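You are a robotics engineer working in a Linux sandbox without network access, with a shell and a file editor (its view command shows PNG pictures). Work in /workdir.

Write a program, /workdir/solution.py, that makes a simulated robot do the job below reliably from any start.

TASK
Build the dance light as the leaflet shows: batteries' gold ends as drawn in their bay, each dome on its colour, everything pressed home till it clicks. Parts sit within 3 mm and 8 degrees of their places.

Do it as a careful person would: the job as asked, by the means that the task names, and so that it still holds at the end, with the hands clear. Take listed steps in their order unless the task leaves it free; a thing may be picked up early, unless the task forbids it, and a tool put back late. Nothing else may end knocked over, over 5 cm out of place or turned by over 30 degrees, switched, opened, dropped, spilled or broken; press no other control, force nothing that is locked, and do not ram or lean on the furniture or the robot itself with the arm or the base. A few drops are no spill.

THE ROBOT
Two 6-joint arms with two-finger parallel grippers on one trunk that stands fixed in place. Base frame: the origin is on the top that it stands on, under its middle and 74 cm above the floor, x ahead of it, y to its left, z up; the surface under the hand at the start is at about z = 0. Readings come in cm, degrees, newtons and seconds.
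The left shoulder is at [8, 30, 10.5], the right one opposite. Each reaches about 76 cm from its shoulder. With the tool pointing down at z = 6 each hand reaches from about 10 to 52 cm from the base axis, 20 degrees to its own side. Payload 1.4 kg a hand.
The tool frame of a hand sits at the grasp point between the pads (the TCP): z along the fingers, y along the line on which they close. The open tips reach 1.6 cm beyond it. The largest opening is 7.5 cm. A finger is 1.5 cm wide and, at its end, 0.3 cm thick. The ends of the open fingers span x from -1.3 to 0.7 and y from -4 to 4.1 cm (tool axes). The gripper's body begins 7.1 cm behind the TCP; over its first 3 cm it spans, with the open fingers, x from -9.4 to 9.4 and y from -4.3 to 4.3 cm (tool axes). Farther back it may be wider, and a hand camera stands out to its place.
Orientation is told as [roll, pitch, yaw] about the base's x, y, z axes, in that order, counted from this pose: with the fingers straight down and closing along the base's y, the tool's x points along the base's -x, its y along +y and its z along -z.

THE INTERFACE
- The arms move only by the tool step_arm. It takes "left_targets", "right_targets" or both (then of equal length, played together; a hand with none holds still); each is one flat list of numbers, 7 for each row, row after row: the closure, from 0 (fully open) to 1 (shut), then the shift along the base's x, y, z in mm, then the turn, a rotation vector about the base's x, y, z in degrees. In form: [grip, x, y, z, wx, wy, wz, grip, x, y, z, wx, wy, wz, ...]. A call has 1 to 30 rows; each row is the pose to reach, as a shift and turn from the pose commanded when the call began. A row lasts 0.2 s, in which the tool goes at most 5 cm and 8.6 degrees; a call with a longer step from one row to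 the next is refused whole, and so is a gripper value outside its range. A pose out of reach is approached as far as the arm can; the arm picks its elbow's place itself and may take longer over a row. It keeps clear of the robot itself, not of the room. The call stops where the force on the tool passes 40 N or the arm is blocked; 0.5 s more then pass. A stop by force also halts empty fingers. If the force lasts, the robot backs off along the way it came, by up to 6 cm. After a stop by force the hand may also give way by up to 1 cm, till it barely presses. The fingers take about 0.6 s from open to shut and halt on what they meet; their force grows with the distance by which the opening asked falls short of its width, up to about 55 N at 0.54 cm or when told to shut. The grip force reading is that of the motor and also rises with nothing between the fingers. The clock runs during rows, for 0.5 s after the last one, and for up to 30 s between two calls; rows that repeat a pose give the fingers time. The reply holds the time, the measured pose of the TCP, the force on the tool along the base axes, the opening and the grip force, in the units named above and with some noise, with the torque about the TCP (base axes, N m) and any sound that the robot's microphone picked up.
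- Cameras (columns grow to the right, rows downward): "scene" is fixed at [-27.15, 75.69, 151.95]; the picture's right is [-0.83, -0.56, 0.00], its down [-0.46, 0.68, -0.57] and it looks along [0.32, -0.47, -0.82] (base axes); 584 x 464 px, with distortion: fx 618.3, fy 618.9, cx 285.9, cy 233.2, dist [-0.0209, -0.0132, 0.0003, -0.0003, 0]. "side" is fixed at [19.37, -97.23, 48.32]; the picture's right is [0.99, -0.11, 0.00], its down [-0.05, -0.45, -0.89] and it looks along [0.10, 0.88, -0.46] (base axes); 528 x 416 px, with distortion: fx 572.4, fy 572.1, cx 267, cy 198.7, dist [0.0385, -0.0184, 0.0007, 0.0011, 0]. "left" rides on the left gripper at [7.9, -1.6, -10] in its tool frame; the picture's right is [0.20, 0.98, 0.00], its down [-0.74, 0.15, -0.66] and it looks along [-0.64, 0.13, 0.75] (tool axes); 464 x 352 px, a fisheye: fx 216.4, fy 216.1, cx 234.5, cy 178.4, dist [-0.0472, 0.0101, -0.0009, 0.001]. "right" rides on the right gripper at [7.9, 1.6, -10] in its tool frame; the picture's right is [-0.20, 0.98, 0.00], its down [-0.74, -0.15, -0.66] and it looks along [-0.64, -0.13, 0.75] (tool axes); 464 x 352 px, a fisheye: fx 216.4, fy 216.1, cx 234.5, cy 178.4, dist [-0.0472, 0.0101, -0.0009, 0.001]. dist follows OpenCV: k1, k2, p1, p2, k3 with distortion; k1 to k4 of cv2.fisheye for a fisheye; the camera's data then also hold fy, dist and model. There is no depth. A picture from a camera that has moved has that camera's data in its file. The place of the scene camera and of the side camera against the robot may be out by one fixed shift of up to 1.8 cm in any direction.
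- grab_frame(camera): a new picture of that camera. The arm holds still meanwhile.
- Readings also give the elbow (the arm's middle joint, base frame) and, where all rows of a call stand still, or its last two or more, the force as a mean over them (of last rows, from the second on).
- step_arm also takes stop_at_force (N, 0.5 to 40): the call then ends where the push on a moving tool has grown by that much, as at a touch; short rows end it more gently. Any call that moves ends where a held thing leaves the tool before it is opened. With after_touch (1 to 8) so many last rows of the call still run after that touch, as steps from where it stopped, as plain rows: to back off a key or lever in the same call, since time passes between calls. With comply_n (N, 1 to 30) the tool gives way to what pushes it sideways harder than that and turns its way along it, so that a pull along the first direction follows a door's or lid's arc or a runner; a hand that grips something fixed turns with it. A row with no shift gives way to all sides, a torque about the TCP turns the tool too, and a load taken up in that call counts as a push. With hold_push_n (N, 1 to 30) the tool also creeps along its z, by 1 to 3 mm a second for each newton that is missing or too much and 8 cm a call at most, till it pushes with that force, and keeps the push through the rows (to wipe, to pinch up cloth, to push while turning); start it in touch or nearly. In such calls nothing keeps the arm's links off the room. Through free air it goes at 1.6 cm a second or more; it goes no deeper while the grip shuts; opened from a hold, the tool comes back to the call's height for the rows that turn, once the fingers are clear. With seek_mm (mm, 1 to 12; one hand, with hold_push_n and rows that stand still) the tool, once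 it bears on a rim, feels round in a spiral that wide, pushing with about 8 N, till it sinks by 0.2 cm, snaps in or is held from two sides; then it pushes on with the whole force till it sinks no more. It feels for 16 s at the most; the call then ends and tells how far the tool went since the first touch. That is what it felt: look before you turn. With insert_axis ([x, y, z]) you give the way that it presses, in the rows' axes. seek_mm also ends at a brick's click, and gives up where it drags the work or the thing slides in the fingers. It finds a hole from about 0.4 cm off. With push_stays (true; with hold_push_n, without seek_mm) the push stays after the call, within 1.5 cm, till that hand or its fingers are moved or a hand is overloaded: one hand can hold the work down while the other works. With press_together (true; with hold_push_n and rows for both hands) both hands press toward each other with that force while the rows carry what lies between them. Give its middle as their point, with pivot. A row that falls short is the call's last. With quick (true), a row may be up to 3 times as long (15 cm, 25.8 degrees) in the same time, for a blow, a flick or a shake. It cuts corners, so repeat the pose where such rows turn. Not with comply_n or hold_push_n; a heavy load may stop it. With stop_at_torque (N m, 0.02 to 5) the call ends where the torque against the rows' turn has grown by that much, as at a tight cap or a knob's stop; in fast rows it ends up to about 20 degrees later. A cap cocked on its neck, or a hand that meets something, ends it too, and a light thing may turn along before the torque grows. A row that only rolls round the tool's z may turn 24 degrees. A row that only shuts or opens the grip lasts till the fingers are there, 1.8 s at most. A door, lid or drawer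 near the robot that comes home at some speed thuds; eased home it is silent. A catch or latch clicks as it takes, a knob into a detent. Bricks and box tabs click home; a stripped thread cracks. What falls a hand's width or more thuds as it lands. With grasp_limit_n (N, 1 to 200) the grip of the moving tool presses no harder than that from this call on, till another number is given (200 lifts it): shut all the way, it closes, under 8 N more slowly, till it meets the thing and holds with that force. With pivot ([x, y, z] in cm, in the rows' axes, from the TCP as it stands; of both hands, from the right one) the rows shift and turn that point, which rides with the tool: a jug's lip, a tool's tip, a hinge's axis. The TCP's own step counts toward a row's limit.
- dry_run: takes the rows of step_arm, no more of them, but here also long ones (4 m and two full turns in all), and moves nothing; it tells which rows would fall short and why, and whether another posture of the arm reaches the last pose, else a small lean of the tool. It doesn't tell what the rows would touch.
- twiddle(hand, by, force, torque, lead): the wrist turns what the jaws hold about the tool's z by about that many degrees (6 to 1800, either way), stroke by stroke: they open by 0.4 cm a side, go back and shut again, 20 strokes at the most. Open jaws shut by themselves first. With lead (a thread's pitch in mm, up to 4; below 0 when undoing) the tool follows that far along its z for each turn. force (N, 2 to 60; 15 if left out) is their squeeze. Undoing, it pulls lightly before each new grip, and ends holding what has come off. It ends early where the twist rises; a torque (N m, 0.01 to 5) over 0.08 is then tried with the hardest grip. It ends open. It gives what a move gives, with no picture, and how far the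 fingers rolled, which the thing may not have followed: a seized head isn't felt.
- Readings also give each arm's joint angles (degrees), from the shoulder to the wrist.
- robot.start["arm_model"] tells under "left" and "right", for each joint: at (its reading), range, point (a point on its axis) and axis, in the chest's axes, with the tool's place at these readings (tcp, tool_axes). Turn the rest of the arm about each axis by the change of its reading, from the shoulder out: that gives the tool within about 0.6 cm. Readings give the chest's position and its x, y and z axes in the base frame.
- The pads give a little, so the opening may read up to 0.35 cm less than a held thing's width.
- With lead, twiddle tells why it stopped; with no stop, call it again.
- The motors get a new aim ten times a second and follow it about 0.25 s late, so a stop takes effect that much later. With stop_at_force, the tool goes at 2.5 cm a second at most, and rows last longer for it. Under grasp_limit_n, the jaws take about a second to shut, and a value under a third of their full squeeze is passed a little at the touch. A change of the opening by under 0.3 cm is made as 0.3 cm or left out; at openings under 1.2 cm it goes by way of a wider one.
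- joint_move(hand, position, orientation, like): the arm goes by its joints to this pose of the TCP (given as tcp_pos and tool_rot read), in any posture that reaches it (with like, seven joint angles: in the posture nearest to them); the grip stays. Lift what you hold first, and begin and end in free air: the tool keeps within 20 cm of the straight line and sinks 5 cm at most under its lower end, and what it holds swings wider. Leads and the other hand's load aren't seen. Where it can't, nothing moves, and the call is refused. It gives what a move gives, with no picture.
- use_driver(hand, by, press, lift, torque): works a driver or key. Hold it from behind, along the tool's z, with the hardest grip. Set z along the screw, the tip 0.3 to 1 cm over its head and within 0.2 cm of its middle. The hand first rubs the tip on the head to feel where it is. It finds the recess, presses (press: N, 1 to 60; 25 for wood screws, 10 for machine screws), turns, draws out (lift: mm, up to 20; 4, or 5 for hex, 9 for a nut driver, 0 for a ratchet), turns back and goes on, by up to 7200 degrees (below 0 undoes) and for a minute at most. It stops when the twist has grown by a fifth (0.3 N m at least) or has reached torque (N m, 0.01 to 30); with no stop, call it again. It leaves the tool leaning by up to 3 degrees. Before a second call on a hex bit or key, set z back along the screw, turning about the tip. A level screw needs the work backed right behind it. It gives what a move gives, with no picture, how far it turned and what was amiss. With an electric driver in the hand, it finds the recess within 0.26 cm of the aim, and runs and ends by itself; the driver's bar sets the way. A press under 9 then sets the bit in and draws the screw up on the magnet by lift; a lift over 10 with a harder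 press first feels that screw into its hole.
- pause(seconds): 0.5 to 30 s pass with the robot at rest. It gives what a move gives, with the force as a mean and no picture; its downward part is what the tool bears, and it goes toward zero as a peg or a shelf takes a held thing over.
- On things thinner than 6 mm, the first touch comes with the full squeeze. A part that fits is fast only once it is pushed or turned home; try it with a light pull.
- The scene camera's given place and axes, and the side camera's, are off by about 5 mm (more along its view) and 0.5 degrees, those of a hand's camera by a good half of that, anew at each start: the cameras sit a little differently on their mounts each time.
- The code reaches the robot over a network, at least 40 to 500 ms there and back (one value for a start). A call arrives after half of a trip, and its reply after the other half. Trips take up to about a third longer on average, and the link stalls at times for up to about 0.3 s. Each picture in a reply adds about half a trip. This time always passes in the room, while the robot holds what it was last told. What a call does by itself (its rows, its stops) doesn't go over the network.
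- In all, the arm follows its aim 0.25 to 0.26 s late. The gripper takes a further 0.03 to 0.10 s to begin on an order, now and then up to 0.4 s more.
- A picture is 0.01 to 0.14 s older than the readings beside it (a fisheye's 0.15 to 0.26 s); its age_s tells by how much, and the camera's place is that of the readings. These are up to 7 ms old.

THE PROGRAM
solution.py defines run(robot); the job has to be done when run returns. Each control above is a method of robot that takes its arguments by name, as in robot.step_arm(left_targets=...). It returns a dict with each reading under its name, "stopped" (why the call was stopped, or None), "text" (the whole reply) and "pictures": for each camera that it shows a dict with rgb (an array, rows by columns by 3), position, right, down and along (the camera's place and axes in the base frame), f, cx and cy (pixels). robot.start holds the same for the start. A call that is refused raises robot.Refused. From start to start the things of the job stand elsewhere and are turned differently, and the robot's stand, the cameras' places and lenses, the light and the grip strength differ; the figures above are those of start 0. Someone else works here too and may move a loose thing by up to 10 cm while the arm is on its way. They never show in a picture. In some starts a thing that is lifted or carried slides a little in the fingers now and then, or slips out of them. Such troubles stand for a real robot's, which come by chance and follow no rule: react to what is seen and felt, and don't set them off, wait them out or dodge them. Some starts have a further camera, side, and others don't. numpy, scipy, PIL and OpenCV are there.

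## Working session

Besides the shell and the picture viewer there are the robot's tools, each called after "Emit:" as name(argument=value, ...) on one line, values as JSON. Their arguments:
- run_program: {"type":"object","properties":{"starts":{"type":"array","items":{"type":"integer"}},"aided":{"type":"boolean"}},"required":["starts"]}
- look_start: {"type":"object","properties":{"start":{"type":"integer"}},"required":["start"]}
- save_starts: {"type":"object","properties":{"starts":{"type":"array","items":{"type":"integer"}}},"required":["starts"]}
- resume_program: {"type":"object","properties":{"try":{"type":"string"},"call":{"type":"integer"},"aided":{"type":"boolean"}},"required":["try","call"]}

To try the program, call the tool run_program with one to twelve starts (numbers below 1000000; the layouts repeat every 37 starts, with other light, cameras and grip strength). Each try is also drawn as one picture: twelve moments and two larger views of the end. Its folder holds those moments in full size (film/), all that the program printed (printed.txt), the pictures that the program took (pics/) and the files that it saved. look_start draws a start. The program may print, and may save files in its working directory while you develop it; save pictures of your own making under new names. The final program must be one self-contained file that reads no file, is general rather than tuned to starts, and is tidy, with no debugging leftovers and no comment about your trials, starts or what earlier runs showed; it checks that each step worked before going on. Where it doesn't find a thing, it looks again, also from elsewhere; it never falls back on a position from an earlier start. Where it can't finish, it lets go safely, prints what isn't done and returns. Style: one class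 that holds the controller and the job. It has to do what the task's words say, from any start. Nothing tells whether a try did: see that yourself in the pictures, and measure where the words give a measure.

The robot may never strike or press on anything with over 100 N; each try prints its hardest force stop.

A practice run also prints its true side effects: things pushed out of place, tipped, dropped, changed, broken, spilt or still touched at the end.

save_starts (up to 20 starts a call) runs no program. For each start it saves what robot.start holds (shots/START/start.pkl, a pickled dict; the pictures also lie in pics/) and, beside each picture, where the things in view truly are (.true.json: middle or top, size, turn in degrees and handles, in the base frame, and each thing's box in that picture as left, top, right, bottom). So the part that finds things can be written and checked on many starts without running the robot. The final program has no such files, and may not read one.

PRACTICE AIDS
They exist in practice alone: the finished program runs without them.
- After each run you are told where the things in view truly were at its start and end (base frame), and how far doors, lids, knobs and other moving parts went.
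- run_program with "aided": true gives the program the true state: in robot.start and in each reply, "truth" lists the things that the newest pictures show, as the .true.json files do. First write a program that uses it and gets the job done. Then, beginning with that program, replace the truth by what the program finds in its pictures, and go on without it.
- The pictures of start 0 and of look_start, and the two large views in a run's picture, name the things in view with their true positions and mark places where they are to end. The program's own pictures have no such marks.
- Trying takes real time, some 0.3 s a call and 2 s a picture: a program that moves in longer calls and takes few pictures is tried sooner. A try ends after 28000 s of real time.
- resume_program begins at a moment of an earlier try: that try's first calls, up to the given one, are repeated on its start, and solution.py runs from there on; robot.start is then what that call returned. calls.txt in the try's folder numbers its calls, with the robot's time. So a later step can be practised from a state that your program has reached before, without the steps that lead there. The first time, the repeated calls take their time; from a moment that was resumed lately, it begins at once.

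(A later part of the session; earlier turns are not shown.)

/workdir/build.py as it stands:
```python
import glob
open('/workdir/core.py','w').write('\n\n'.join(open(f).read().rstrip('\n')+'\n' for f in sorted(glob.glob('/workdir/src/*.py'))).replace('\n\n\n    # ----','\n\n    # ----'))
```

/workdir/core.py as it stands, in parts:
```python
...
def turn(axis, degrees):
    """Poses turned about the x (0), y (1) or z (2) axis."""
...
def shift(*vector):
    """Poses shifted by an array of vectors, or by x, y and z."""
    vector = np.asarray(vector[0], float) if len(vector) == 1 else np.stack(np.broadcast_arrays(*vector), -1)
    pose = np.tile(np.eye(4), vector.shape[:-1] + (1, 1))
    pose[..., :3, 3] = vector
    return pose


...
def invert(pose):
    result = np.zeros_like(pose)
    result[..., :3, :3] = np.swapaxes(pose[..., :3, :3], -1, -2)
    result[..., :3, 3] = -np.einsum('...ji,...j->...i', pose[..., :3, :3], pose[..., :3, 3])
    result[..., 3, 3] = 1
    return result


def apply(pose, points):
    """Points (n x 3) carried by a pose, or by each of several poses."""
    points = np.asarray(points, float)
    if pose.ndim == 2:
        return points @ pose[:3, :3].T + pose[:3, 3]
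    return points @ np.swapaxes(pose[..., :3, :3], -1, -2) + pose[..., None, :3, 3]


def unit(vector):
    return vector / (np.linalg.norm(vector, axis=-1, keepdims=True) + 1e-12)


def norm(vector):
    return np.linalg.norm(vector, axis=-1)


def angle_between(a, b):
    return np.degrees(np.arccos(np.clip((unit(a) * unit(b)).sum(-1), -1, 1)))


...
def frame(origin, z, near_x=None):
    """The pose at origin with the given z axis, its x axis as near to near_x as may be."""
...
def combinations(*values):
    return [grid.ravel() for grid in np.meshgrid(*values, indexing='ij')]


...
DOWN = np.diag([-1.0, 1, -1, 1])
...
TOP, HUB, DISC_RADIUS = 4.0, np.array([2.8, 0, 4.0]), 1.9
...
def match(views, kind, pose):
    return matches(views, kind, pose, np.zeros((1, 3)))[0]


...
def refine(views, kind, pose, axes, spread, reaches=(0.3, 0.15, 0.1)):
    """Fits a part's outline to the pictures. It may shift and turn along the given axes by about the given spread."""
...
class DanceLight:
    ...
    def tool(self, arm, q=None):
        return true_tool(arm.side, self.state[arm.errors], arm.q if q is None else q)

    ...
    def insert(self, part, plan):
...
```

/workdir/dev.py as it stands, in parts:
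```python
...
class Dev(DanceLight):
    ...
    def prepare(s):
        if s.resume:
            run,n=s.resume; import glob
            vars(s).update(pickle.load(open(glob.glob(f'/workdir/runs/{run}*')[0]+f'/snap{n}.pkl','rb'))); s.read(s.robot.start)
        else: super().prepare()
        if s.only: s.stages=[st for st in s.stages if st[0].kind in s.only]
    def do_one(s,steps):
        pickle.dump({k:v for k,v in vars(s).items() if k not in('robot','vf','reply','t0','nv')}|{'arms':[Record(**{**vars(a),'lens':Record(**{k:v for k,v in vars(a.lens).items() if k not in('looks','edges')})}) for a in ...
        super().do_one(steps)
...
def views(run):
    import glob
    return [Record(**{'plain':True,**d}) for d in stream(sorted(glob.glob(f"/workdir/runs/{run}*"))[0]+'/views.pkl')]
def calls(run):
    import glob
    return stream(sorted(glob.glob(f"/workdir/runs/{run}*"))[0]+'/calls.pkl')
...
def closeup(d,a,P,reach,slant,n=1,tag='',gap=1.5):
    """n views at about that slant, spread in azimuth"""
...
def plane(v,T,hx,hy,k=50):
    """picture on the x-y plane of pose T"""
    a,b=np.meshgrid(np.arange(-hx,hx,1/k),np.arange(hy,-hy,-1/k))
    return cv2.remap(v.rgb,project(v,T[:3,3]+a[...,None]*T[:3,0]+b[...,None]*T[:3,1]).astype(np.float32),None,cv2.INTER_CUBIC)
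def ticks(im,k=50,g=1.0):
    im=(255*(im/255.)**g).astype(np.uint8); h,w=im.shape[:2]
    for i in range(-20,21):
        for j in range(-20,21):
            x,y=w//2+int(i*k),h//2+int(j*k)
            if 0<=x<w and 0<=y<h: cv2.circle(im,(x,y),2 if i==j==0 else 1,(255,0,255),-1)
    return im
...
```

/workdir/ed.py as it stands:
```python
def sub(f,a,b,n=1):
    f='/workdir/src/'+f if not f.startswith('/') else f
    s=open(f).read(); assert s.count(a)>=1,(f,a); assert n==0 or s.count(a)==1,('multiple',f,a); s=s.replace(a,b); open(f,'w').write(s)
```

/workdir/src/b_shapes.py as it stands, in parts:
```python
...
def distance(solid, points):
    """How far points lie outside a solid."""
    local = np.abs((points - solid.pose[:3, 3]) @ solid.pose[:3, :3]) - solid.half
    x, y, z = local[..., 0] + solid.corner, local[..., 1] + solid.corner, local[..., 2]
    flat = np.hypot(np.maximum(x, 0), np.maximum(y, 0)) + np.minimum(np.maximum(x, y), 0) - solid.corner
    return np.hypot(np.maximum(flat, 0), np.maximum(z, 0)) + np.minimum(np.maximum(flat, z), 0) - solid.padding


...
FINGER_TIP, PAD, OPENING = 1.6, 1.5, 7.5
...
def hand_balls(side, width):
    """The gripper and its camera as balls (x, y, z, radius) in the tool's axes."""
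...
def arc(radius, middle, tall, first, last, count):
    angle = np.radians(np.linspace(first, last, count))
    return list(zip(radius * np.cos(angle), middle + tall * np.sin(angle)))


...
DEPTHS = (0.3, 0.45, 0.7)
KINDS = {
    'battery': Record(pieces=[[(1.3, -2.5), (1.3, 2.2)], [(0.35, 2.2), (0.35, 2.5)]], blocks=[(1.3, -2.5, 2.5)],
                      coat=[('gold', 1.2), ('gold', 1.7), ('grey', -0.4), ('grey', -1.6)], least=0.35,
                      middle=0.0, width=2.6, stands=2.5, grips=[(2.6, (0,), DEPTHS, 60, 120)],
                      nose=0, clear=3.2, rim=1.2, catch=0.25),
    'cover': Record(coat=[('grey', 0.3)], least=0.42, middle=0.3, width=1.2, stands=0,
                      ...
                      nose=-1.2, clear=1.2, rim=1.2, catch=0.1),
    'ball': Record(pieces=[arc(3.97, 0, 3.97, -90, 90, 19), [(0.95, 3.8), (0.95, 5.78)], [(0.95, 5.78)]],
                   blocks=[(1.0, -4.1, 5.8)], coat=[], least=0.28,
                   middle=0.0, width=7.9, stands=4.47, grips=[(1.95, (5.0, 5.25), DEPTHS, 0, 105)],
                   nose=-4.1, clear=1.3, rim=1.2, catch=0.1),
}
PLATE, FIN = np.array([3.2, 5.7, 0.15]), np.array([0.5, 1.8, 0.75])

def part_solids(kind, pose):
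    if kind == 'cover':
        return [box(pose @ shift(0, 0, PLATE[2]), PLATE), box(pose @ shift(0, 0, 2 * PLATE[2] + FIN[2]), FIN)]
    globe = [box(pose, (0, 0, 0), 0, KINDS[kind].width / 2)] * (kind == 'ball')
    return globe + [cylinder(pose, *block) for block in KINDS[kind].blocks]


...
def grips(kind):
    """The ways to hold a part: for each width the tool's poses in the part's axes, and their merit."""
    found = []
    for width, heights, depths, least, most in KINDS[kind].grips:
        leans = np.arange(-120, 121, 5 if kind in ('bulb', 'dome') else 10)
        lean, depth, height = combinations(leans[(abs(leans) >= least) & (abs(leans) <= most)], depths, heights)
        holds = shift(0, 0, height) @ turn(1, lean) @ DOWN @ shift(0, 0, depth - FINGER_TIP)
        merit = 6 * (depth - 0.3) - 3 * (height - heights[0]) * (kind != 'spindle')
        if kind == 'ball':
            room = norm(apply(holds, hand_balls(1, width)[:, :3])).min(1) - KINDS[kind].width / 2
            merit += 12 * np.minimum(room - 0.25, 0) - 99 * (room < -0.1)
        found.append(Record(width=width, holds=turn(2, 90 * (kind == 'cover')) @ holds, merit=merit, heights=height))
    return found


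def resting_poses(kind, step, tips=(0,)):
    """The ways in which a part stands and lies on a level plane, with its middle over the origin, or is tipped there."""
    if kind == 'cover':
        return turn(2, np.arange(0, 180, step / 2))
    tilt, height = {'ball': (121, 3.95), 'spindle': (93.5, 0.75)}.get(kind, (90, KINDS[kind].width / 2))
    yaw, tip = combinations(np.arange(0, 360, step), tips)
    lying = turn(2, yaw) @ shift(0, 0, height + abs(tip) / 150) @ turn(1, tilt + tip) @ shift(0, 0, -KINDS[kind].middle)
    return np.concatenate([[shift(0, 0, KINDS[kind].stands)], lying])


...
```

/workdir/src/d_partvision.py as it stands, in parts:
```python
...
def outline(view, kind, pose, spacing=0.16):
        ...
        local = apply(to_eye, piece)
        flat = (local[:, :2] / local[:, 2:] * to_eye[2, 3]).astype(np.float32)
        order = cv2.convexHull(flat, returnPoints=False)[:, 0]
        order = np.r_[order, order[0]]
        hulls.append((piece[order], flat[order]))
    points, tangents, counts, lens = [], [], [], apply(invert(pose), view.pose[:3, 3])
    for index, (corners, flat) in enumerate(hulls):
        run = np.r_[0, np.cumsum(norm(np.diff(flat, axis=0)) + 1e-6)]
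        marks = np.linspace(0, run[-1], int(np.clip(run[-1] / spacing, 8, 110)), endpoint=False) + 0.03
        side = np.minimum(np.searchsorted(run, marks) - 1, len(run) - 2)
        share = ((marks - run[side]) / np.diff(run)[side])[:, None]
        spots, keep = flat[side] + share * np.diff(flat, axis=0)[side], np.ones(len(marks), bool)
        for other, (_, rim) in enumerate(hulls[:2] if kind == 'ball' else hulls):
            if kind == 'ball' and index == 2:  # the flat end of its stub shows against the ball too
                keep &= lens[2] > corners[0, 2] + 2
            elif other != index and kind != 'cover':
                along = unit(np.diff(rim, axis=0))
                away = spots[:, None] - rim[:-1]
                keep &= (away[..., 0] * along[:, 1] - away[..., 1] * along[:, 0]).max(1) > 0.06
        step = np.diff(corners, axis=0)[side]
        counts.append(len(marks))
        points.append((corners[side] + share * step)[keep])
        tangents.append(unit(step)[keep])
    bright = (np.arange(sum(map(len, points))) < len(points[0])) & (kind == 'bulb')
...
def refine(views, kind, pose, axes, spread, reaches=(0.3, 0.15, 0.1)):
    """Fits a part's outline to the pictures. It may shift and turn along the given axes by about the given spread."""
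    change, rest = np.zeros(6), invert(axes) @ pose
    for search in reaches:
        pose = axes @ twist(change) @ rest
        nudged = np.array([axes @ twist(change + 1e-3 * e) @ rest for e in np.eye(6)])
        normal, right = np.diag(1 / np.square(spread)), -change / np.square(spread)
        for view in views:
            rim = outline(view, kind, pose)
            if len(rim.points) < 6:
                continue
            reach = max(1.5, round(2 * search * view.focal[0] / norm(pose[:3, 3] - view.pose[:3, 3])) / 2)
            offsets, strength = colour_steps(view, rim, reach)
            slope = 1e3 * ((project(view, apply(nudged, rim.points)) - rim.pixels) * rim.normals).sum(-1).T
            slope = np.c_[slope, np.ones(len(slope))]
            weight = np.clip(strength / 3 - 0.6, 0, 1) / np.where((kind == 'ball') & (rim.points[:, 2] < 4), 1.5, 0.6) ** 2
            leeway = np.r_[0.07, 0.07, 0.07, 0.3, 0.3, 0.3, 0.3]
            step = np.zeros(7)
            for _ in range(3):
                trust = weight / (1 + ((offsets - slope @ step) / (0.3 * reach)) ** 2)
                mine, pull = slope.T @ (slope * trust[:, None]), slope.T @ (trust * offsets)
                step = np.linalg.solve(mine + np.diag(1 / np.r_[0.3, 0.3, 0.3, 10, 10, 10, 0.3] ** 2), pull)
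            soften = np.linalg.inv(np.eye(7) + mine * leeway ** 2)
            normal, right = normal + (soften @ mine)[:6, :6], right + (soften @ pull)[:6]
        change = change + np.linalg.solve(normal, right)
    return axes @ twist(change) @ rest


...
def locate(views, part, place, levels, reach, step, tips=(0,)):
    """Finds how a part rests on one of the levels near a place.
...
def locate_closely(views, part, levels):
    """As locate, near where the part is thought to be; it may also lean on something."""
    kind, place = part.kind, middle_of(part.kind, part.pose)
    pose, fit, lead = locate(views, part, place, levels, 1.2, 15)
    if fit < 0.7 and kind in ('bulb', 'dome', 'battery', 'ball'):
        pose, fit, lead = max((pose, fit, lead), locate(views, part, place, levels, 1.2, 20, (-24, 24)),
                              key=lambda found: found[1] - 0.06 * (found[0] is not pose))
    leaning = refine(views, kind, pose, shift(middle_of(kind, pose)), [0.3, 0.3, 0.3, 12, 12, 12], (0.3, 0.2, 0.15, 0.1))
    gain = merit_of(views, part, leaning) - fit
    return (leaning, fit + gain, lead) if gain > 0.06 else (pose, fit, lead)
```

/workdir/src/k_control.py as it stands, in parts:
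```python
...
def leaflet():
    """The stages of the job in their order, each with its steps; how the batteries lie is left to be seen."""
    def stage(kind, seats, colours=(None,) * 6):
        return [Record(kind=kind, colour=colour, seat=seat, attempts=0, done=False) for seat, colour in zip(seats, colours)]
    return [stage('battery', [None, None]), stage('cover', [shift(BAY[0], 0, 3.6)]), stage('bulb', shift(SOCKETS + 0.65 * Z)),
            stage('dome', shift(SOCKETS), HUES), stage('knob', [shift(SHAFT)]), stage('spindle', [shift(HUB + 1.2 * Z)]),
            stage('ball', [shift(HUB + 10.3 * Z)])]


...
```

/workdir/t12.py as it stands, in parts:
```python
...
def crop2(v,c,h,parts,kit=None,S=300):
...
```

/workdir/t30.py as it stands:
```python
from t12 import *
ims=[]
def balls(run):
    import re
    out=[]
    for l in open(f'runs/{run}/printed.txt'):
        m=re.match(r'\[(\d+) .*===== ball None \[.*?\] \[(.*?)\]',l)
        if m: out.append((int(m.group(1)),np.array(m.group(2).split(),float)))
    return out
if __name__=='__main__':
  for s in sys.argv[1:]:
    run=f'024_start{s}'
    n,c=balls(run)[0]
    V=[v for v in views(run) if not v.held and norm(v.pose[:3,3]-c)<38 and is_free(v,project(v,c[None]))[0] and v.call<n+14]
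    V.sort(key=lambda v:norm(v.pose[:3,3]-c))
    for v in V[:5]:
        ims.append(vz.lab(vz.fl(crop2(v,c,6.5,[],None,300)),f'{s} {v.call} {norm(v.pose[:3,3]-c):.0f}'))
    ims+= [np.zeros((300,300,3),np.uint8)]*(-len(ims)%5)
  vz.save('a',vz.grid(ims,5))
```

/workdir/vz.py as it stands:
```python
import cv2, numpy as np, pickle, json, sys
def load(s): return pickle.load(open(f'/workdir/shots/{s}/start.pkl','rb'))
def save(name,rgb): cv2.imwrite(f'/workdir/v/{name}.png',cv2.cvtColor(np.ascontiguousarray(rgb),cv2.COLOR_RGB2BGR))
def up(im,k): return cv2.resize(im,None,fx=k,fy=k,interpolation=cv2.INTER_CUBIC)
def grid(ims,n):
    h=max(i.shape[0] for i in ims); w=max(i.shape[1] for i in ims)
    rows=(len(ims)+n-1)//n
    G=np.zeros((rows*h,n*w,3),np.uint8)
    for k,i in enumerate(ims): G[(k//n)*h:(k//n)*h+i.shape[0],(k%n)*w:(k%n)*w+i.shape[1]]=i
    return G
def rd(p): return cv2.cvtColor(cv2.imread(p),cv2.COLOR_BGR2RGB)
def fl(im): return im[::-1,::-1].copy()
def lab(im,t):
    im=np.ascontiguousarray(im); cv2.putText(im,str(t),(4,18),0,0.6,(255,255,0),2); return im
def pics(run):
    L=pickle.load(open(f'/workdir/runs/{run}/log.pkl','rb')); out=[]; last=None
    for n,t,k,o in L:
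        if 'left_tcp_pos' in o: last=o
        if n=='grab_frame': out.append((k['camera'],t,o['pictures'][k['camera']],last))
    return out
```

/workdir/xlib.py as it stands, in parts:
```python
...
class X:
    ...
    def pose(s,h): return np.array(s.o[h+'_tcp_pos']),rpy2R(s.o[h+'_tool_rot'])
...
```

View /workdir/v/a.png

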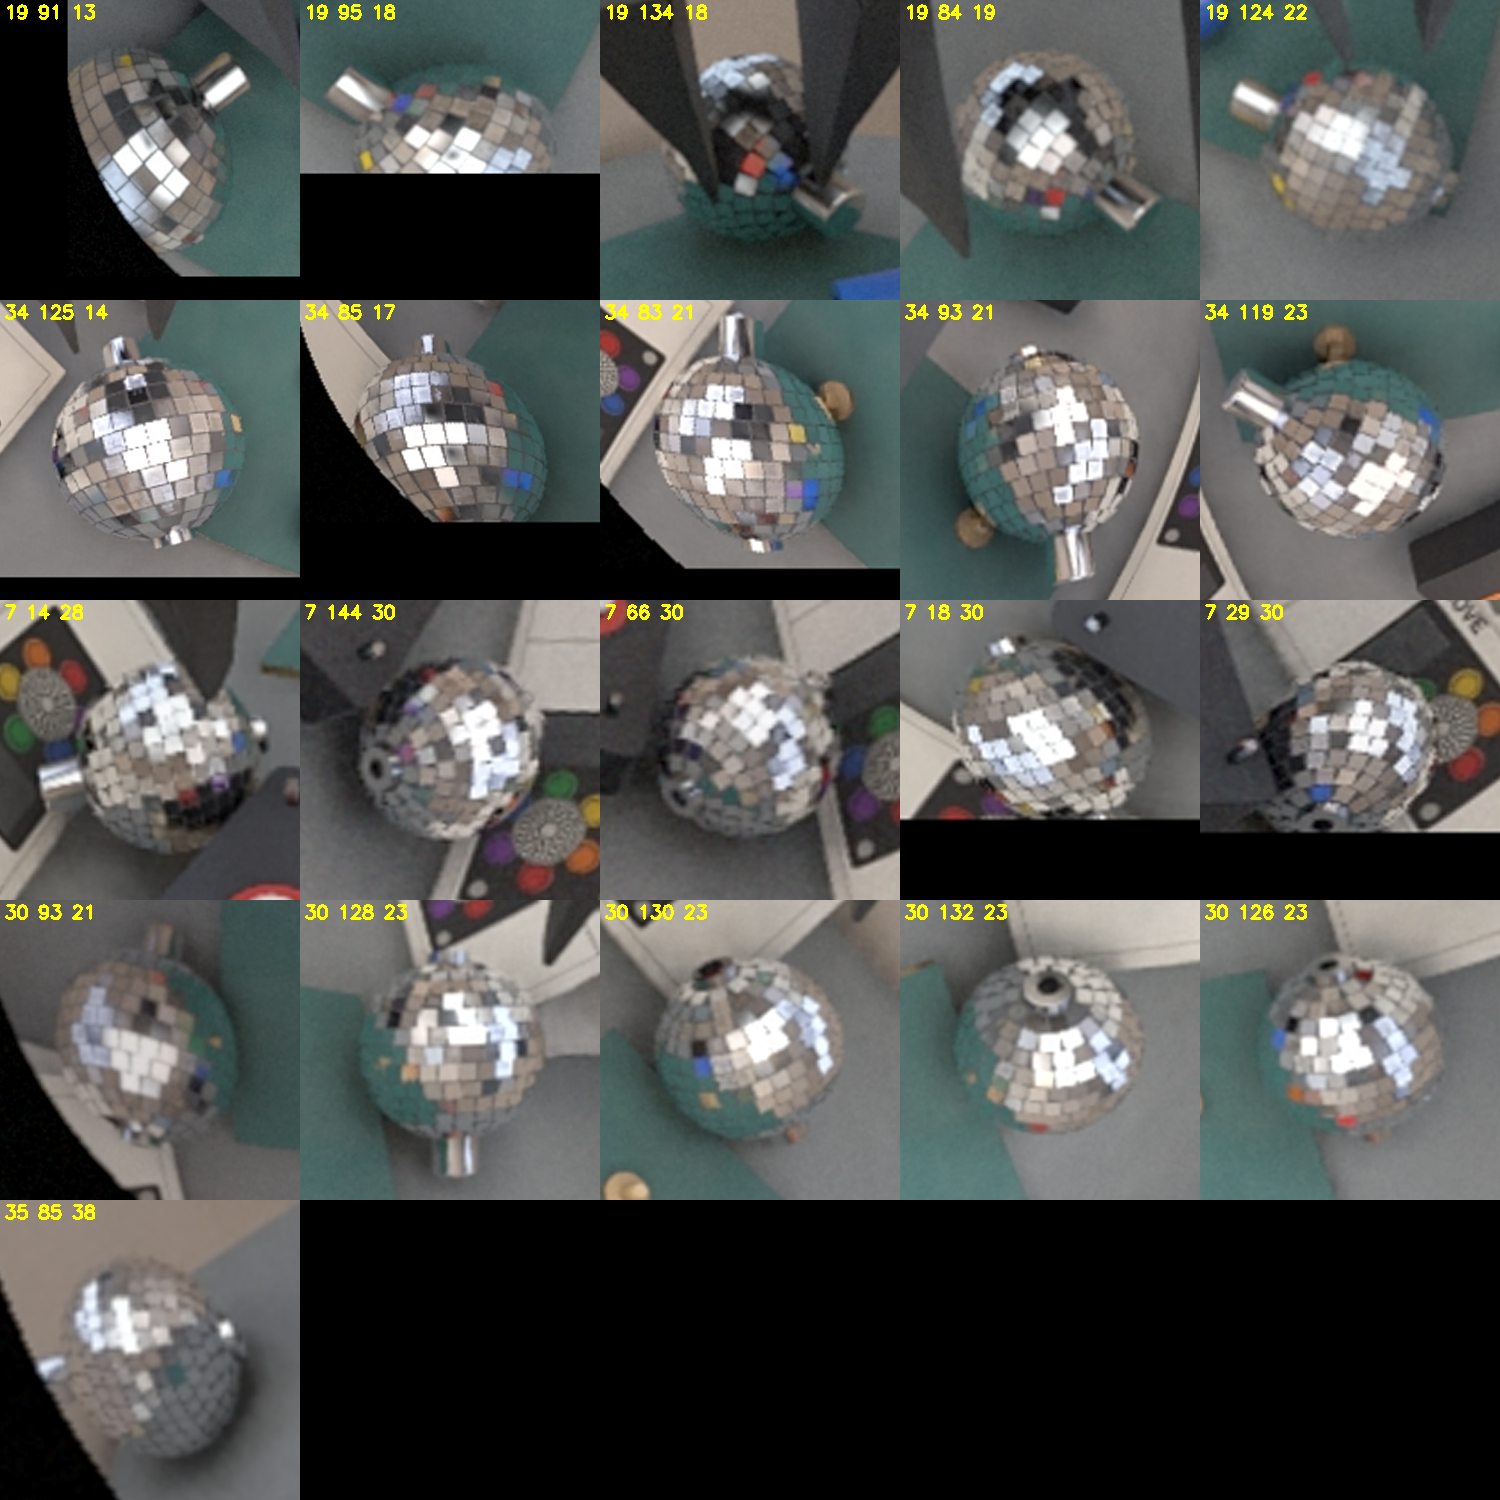

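```bash
cd /workdir && cat > t31.py <<'EOF'
from dev import *
import glob,collections
for run in sorted(glob.glob('runs/02[14]*')):
    r=run[5:]
    c=collections.Counter(); last=None; n0=0
    for n,name,k,o in calls(r):
        for t in o.get('truth') or []:
            c[t['name']]+=1
            if 'ball' in t['name'] or 'spindle' in t['name']:
                key=(t['name'],tuple(np.round(t['centre'],1)))
                if key!=last and n0<8: print(r,n,t); n0+=1
                last=key
    print(r,len(c),[k for k in c if not any(w in k for w in('bulb','dome','batt'))])
EOF
python3 t31.py; ls runs/021_start0 runs/024_start0 runs/024_start0/film; cat shots/0/pics/000_right.true.json | head -c 1500
```

```text
021_start0 0 []
024_start0 10 ['dance light base']
024_start19 10 ['dance light base']
024_start30 10 ['dance light base']
024_start34 10 ['dance light base']
024_start35 10 ['dance light base']
024_start7 10 ['dance light base']
runs/021_start0:
calls.pkl
calls.txt
film
film.png
pics
printed.txt
solution.py
views.pkl

runs/024_start0:
calls.pkl
calls.txt
film
film.png
pics
printed.txt
snap116.pkl
snap81.pkl
solution.py
views.pkl

runs/024_start0/film:
00_0s.png
01_20s.png
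02_38s.png
03_50s.png
04_73s.png
05_95s.png
06_122s.png
07_171s.png
08_203s.png
09_227s.png
10_277s.png
11_316s.png
{"time_s": 0.0, "things": [{"name": "dance light base", "centre": [34.9, -7.5, 2.6], "size": [24.0, 15.0, 5.2], "yaw": -81.0, "tilt": 0, "foot_top_z": [0.0, 5.2], "box": [285, -53, 468, 148]}, {"name": "battery", "centre": [25.5, 18.2, 2.1], "size": [2.6, 5.0, 2.6], "yaw": -90.0, "tilt": 8, "foot_top_z": [0.6, 3.6]}, {"name": "battery", "centre": [25.5, 12.6, 2.1], "size": [2.6, 5.0, 2.6], "yaw": -90.0, "tilt": 8, "foot_top_z": [0.6, 3.6]}, {"name": "battery cover", "centre": [28.0, 26.0, 1.7], "size": [6.4, 11.4, 1.8], "yaw": -90.0, "tilt": 0, "foot_top_z": [0.8, 2.6]}, {"name": "led bulb", "centre": [43.5, 31.8, 0.7], "size": [1.4, 1.4, 2.5], "yaw": 43.0, "tilt": 90, "foot_top_z": [-0.3, 1.7]}, {"name": "led bulb", "centre": [33.0, 6.8, 0.7], "size": [1.4, 1.4, 2.5], "yaw": 37.0, "tilt": 90, "foot_top_z": [-0.2, 1.7]}, {"name": "led bulb", "centre": [43.1, 24.3, 1.5], "size": [1.4, 1.4, 2.5], "yaw": -114.0, "tilt": 90, "foot_top_z": [0.7, 2.3]}, {"name": "led bulb", "centre": [46.8, 12.7, 1.5], "size": [1.4, 1.4, 2.5], "yaw": 122.0, "tilt": 90, "foot_top_z": [0.7, 2.3]}, {"name": "led bulb", "centre": [51.3, 30.4, 0.7], "size": [1.4, 1.4, 2.5], "yaw": 56.0, "tilt": 90, "foot_top_z": [-0.2, 1.6]}, {"name": "led bulb", "centre": [32.0, 14.0, 1.5], "size": [1.4, 1.4, 2.5], "yaw": 119.0, "tilt": 90, "foot_top_z": [0.7, 2.3]}, {"name": "red dome", "centre": [45.2, -50.8, 1.4], "size": [2.8, 2.8, 3.4], "yaw": -161.0, "tilt": 90, "foot_top_z": [-0.4, 3.1], "box": [94, 163, 117, 18
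```

```bash
cd /workdir && cat > t29.py <<'EOF'
from t12 import *
ims=[]
for s in sys.argv[1:]:
    V=[v for v in views(f'024_start{s}') if v.held and v.held['kind']=='ball']
    print([v.call for v in V])
    for v in [v for a,v in zip(V,V[1:]) if v.call-a.call==2 and norm(v.pose[:3,3]-a.pose[:3,3])<5][:4]:
        P=v.tool@v.held['grasp']
        ims.append(vz.lab(vz.fl(crop2(v,P[:3,3]+1*P[:3,2],7.5,[('ball',P)],None,300)),f'{s} {v.call}'))
    ims+= [np.zeros((300,300,3),np.uint8)]*(-len(ims)%4)
vz.save('a',vz.grid(ims,4))
EOF
python3 t29.py 19 34; ls runs/024_start19/film runs/024_start34/film; python3 -c "
import vz
print(vz.rd('runs/024_start19/film/'+sorted(__import__('os').listdir('runs/024_start19/film'))[5]).shape)"
```

```text
[247, 250, 253, 255, 323, 326, 329, 331, 402, 405, 408, 410]
[162, 164, 166, 168, 231, 233, 235, 237, 297, 300, 303, 305]
runs/024_start19/film:
00_0s.png
01_45s.png
02_73s.png
03_113s.png
04_169s.png
05_241s.png
06_304s.png
07_433s.png
08_535s.png
09_738s.png
10_866s.png
11_1021s.png

runs/024_start34/film:
00_0s.png
01_24s.png
02_52s.png
03_93s.png
04_128s.png
05_194s.png
06_244s.png
07_311s.png
08_388s.png
09_538s.png
10_666s.png
11_805s.png
(400, 640, 3)
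```

View /workdir/v/a.png

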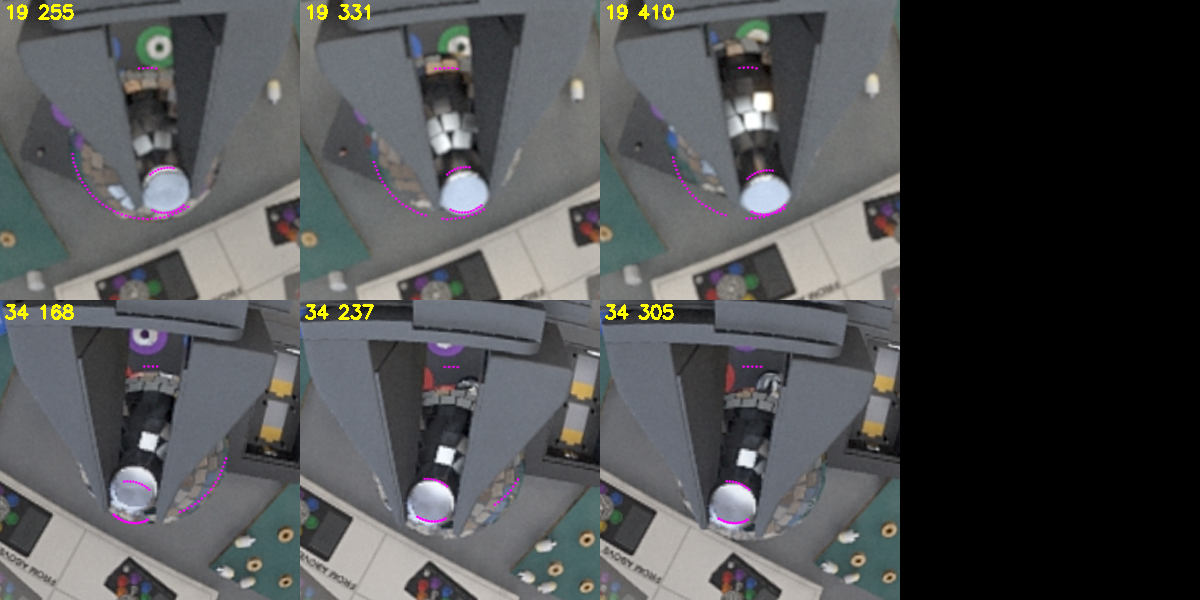

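```bash
cd /workdir
cat > t32.py <<'EOF'
from t30 import *
run='024_start34'; n,c=balls(run)[0]
V=[v for v in views(run) if v.call in(83,85,93,117,119,121) ]
print([v.call for v in V])
pose=frame(c+[-.14,.12,.14],[.74,-.66,-.11])
pose=refine(V,'ball',pose,shift(pose[:3,3]),[.3,.3,.3,10,10,10],(.3,.2,.15,.1,.1))
print(pose[:3,3],pose[:3,2],match(V,'ball',pose))
ims=[]
for v in V:
    e=apply(invert(pose),v.pose[:3,3]); print(v.call,norm(e),angle_between(e,Z))
    x=unit(np.cross(pose[:3,2],v.pose[:3,3]-pose[:3,3]))
    T=np.eye(4); T[:3,0]=x; T[:3,1]=pose[:3,2]; T[:3,2]=np.cross(x,pose[:3,2])
    for h in (5,-4):
        T[:3,3]=apply(pose,h*Z); ims.append(vz.lab(ticks(plane(v,T,2.4,2.0,50),50,.8),f'{v.call} {angle_between(e,Z):.0f}'))
vz.save('a',vz.grid(ims[::2]+ims[1::2],len(V)))
EOF
python3 t32.py
```

```text
[83, 85, 93, 117, 119, 121]
[44.68 -5.73  4.72] [ 0.75 -0.65 -0.09] 0.5149802074357317
83 21.092084136382013 94.79881487212984
85 16.551279457286213 122.72116910689147
93 21.150632561118787 80.92638010854748
117 22.740461744116804 93.3556318348136
119 22.755583576724568 71.25635451399637
121 22.720732373366744 113.24234883072592
```

View /workdir/v/a.png

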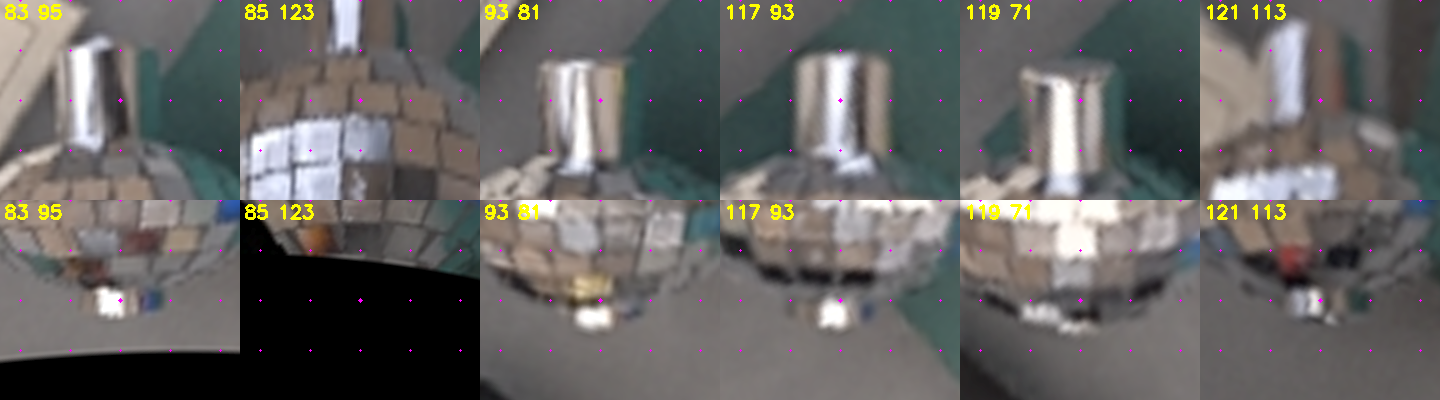

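```bash
cd /workdir && cat > solution.py <<'EOF'
import sys
sys.path.insert(0,'/workdir')
from dev import *
def run(robot):
    d=Dev(robot); d.only=('spindle','ball'); d.resume=('024_start0',116); d.prepare()
    a=d.arms[1]
    ball=[p for p in d.parts if p.kind=='ball'][0]
    closeup(d,a,ball.pose[:3,3],18,70,4,'peg')
    closeup(d,a,ball.pose[:3,3],18,35,3,'peg')
    closeup(d,a,apply(d.kit,HUB+5*Z),15,65,3,'spindle')
    d.tag=''
    d.do_one(d.stages[1])
    closeup(d,a,apply(d.kit,HUB+9*Z),20,85,4,'on')
    closeup(d,a,apply(d.kit,HUB+10*Z),20,45,3,'on')
    print(d.state[34:])
EOF
```

```text
(no output)
```

Emit:
resume_program(try="024_start0", call=116)

```text
start 0: the program ran to its end; ended at 411 s after 93 calls; force stops 0; side effects: none; picture: runs/025_start0/film.png
truly, at the start (base frame, cm): dance light base middle [34.9, -7.5, 2.6], turned -81.0 degrees; battery middle [25.5, 18.2, 2.1], turned -90.0 degrees; battery middle [25.5, 12.6, 2.1], turned -90.0 degrees; battery cover middle [28.0, 26.0, 1.7], turned -90.0 degrees; led bulb middle [43.5, 31.8, 0.7], turned 43.0 degrees; led bulb middle [33.0, 6.8, 0.7], turned 37.0 degrees; led bulb middle [43.1, 24.3, 1.5], turned -114.0 degrees; led bulb middle [46.8, 12.7, 1.5], turned 122.0 degrees; led bulb middle [51.3, 30.4, 0.7], turned 56.0 degrees; led bulb middle [32.0, 14.0, 1.5], turned 119.0 degrees; red dome middle [45.2, -50.8, 1.4], turned -161.0 degrees; orange dome middle [15.4, -27.4, 1.4], turned -179.0 degrees; yellow dome middle [29.5, -41.7, 2.2], turned 66.0 degrees; green dome middle [17.0, -32.8, 1.4], turned 65.0 degrees; blue dome middle [30.5, -27.8, 2.5], turned -90.0 degrees; purple dome middle [24.0, -24.6, 2.2], turned -129.0 degrees
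truly, at the end (base frame, cm): dance light base middle [34.9, -7.5, 2.6], turned -81.0 degrees; battery middle [25.5, 18.2, 2.1], turned -90.0 degrees; battery middle [25.5, 12.6, 2.1], turned -90.0 degrees; battery cover middle [28.0, 26.0, 1.7], turned -90.0 degrees; led bulb middle [43.5, 31.8, 0.7], turned 43.0 degrees; led bulb middle [43.1, 24.3, 1.5], turned -114.0 degrees; led bulb middle [46.8, 12.7, 1.5], turned 122.0 degrees; led bulb middle [51.3, 30.4, 0.7], turned 56.0 degrees; led bulb middle [32.0, 14.0, 1.5], turned 119.0 degrees; red dome middle [45.2, -50.8, 1.4], turned -161.0 degrees; orange dome middle [15.4, -27.4, 1.4], turned -179.0 degrees; yellow dome middle [29.5, -41.7, 2.2], turned 66.0 degrees; green dome middle [17.0, -32.8, 1.4], turned 65.0 degrees; blue dome middle [30.4, -27.8, 2.5], turned -90.0 degrees; purple dome middle [24.0, -24.6, 2.2], turned -129.0 degrees; speed wheel middle [35.7, -44.1, 1.7], turned 89.0 degrees
[31 295s] ===== ball None [ 2.8  0.  14.3] [ 45.4  -28.52   5.28]
[40 308s] inspect 3 [ 0.   -0.   -0.01] [-0.01 -0.    1.  ] 0.52 0.22
[40 308s] plan right True 11.88 1.95 [ 0.39  0.67 -0.64] [ 0.7  -0.31 -0.64] [  57.5     6.    101.64   67.13  137.86 -104.55]
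[44 319s] hover [0.   0.01 0.02] 0.65 -0.0
[49 328s] shut 1.87 [-0.06  0.06  0.83]
[61 348s] held [ 0.03 -0.07 -0.03] 0.52 0.59 1.87
[66 358s] peck [ 0.  0. -0.] [ 0.08 -0.19  0.25] 5.6 0.61 0.07
[67 360s] press 18 [-0.13 -0.13 -0.28] [-1.3 -0.3 19.1] True None
[ 36.1   -9.92 -81.25]
```

```bash
cd /workdir && cat > t32.py <<'EOF'
from t30 import *
A=views('025_start0'); ims=[]
for tag,c in (('peg',[45.4,-28.52,5.28]),('on',[36.1,-9.92,14.4])):
    V=[v for v in A if v.tag==tag]
    pose=shift(c)
    pose=refine(V,'ball',pose,shift(pose[:3,3]),[.3,.3,.3,.1,.1,.1],(.3,.2,.15,.1,.1))
    print(tag,pose[:3,3],pose[:3,2],match(V,'ball',pose))
    V.sort(key=lambda v:-angle_between(v.pose[:3,3]-pose[:3,3],Z)); V=V[:4]
    for h in (5,-4):
      for v in V:
        e=apply(invert(pose),v.pose[:3,3])
        x=unit(np.cross(pose[:3,2],v.pose[:3,3]-pose[:3,3]))
        T=np.eye(4); T[:3,0]=x; T[:3,1]=pose[:3,2]; T[:3,2]=np.cross(x,pose[:3,2])
        T[:3,3]=apply(pose,h*Z); ims.append(vz.lab(ticks(plane(v,T,2.4,1.8,60),60,.8),f'{tag} {h} {angle_between(e-h*Z,Z):.0f}'))
vz.save('a',vz.grid(ims,4))
EOF
python3 t32.py
```

```text
peg [ 45.39 -28.5    5.35] [-0. -0.  1.] 0.4939340026978164
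on [35.96 -9.81 14.55] [-0.  0.  1.] 0.49791975438232217
```

View /workdir/v/a.png

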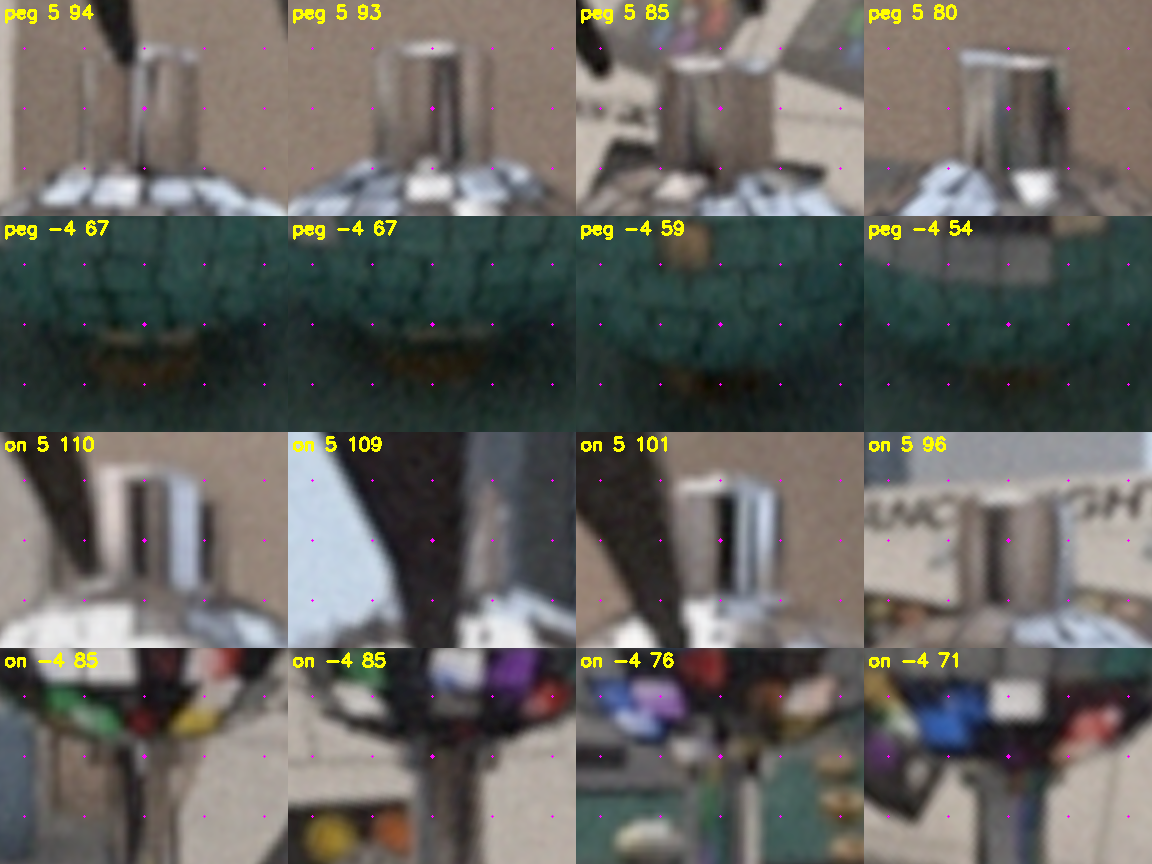

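```bash
cd /workdir
cat > e1.py <<'EOF'
from ed import sub
sub('b_shapes.py','''    'ball': Record(pieces=[arc(3.97, 0, 3.97, -90, 90, 19), [(0.95, 3.8), (0.95, 5.78)], [(0.95, 5.78)]],
                   blocks=[(1.0, -4.1, 5.8)], coat=[], least=0.28,
                   middle=0.0, width=7.9, stands=4.47, grips=[(1.95, (5.0, 5.25), DEPTHS, 0, 105)],
                   nose=-4.1, clear=1.3, rim=1.2, catch=0.1),
}
''','''    'ball': Record(pieces=[arc(3.97, 0, 3.97, -90, 90, 19), [(0.95, 3.8), (0.95, 5.85)], [(0.9, -4.25), (0.9, -3.8)],
                           [(0.95, 5.85)], [(0.9, -4.25)], [(0.42, -4.25)]],
                   blocks=[(1.0, -4.25, 5.9)], coat=[], least=0.28,
                   middle=0.0, width=7.9, stands=4.53, grips=[(1.95, (5.0, 5.25), DEPTHS, 0, 105)],
                   nose=-4.25, clear=1.3, rim=1.2, catch=0.12),
}
NIP = 1.45  # the ball is too big for the fingers, but their tips can nip it this far short of its middle
''')
sub('b_shapes.py','''        found.append(Record(width=width, holds=turn(2, 90 * (kind == 'cover')) @ holds, merit=merit, heights=height))
    return found
''','''        found.append(Record(width=width, holds=turn(2, 90 * (kind == 'cover')) @ holds, merit=merit, heights=height, firm=True))
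    if kind == 'ball':
        lean, roll = combinations(np.arange(0, 181, 15), np.arange(0, 360, 20))
        holds = turn(1, lean) @ turn(2, roll) @ DOWN @ shift(0, 0, -FINGER_TIP - NIP)
        holds = holds[distance(part_solids(kind, np.eye(4))[1], apply(holds, hand_balls(1, OPENING)[:, :3])).min(1) > 1]
        found.append(Record(width=7.1, holds=holds, merit=np.full(len(holds), -2.0), heights=np.zeros(len(holds)), firm=False))
    return found
''')
sub('b_shapes.py','''shift(0, 0, height + abs(tip) / 150) @''','''shift(0, 0, height + abs(tip) / 150 * (kind != 'ball')) @''')
sub('b_shapes.py','''    lying = turn(2, yaw) @ shift(0, 0, height + abs(tip) / 150 * (kind != 'ball')) @ turn(1, tilt + tip) @ shift(0, 0, -KINDS[kind].middle)
''','''    height += abs(tip) / 150 * (kind != 'ball')
    lying = turn(2, yaw) @ shift(0, 0, height) @ turn(1, tilt + tip) @ shift(0, 0, -KINDS[kind].middle)
''')
sub('d_partvision.py','''int(np.clip(run[-1] / spacing, 8, 110))''','''int(np.clip(run[-1] / spacing, 8, 70 if kind == 'ball' else 110))''')
sub('d_partvision.py','''        for other, (_, rim) in enumerate(hulls[:2] if kind == 'ball' else hulls):
            if kind == 'ball' and index == 2:  # the flat end of its stub shows against the ball too
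                keep &= lens[2] > corners[0, 2] + 2
''','''        for other, (_, rim) in enumerate(hulls[:3] if kind == 'ball' else hulls):
            if kind == 'ball' and index > 2:  # the flat ends of its stub and its socket show against the ball too
                keep &= lens[2] / corners[0, 2] > 1.8
''')
sub('d_partvision.py','''np.where((kind == 'ball') & (rim.points[:, 2] < 4), 1.5, 0.6) ** 2''','''np.where((kind == 'ball') & (norm(rim.points) < 4), 1.1, 0.6) ** 2''')
sub('d_partvision.py','''        pose, fit, lead = max((pose, fit, lead), locate(views, part, place, levels, 1.2, 20, (-24, 24)),
''','''        tips = np.arange(-90, 31, 15) if kind == 'ball' else (-24, 24)
        pose, fit, lead = max((pose, fit, lead), locate(views, part, place, levels, 1.2, 20, tips),
''')
sub('k_control.py','HUB + 10.3 * Z','HUB + 10.55 * Z')
EOF
python3 e1.py && python3 build.py && cat > t33.py <<'EOF'
from t30 import *
ims=[]
for run,cs,lev in (('024_start19',(124,126,128),[.8]),('024_start19',(200,202,204),[.8]),('024_start19',(227,229,231),[.8]),('024_start34',(117,119,121),[0,.8]),('024_start34',(144,146,148),[.8]),('024_start30',(126,128,130),[0]),('024_start0',(120,122,124),[.8])):
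    A=views(run); V=[v for v in A if cs[0]-1<=v.call<=cs[-1]]
    import re
    # rough place: where the rays meet
    P=np.array([v.pose[:3,3] for v in V]); 
    c={124:[40.1,-31.2,4.8],200:[40.5,-31.5,4.8],227:[38,-24,4.75],117:[44.8,-5.8,4.7],144:[42,-16,4.75],126:[51.6,-8.3,3.9],120:[45.4,-28.5,5.3]}[cs[0]]
    part=Record(kind='ball',colour=None,pose=shift(c))
    t=time.time(); pose,fit,lead=locate_closely(V,part,np.array(lev))
    print(run,cs,len(V),pose[:3,3],pose[:3,2],round(fit,2),round(lead,2),round(time.time()-t,1))
    ims+=[vz.lab(vz.fl(crop2(v,pose[:3,3],7,[('ball',pose)],None,250)),f'{run[9:]} {v.call}') for v in V[:3]]
vz.save('a',vz.grid(ims,6))
EOF
python3 t33.py
```

```text
024_start19 (124, 126, 128) 3 [ 40.51 -31.21   4.57] [-0.97 -0.    0.25] 0.34 0.1 4.4
024_start19 (200, 202, 204) 3 [ 40.42 -31.7    4.87] [-0.86 -0.01 -0.52] 0.41 0.17 4.7
024_start19 (227, 229, 231) 3 [ 37.51 -23.66   4.59] [-0.49 -0.83 -0.29] 0.59 0.2 5.0
024_start34 (117, 119, 121) 3 [44.6  -5.59  4.63] [ 0.75 -0.67 -0.01] 0.62 0.25 9.0
024_start34 (144, 146, 148) 3 [ 41.69 -16.35   4.47] [ 0.01  0.88 -0.48] 0.62 0.31 4.4
024_start30 (126, 128, 130) 3 [51.6  -8.27  3.96] [ 0.2  -0.84 -0.51] 0.47 0.18 5.3
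024_start0 (120, 122, 124) 3 [ 45.39 -28.45   5.22] [-0.01 -0.    1.  ] 0.66 0.41 5.2
```

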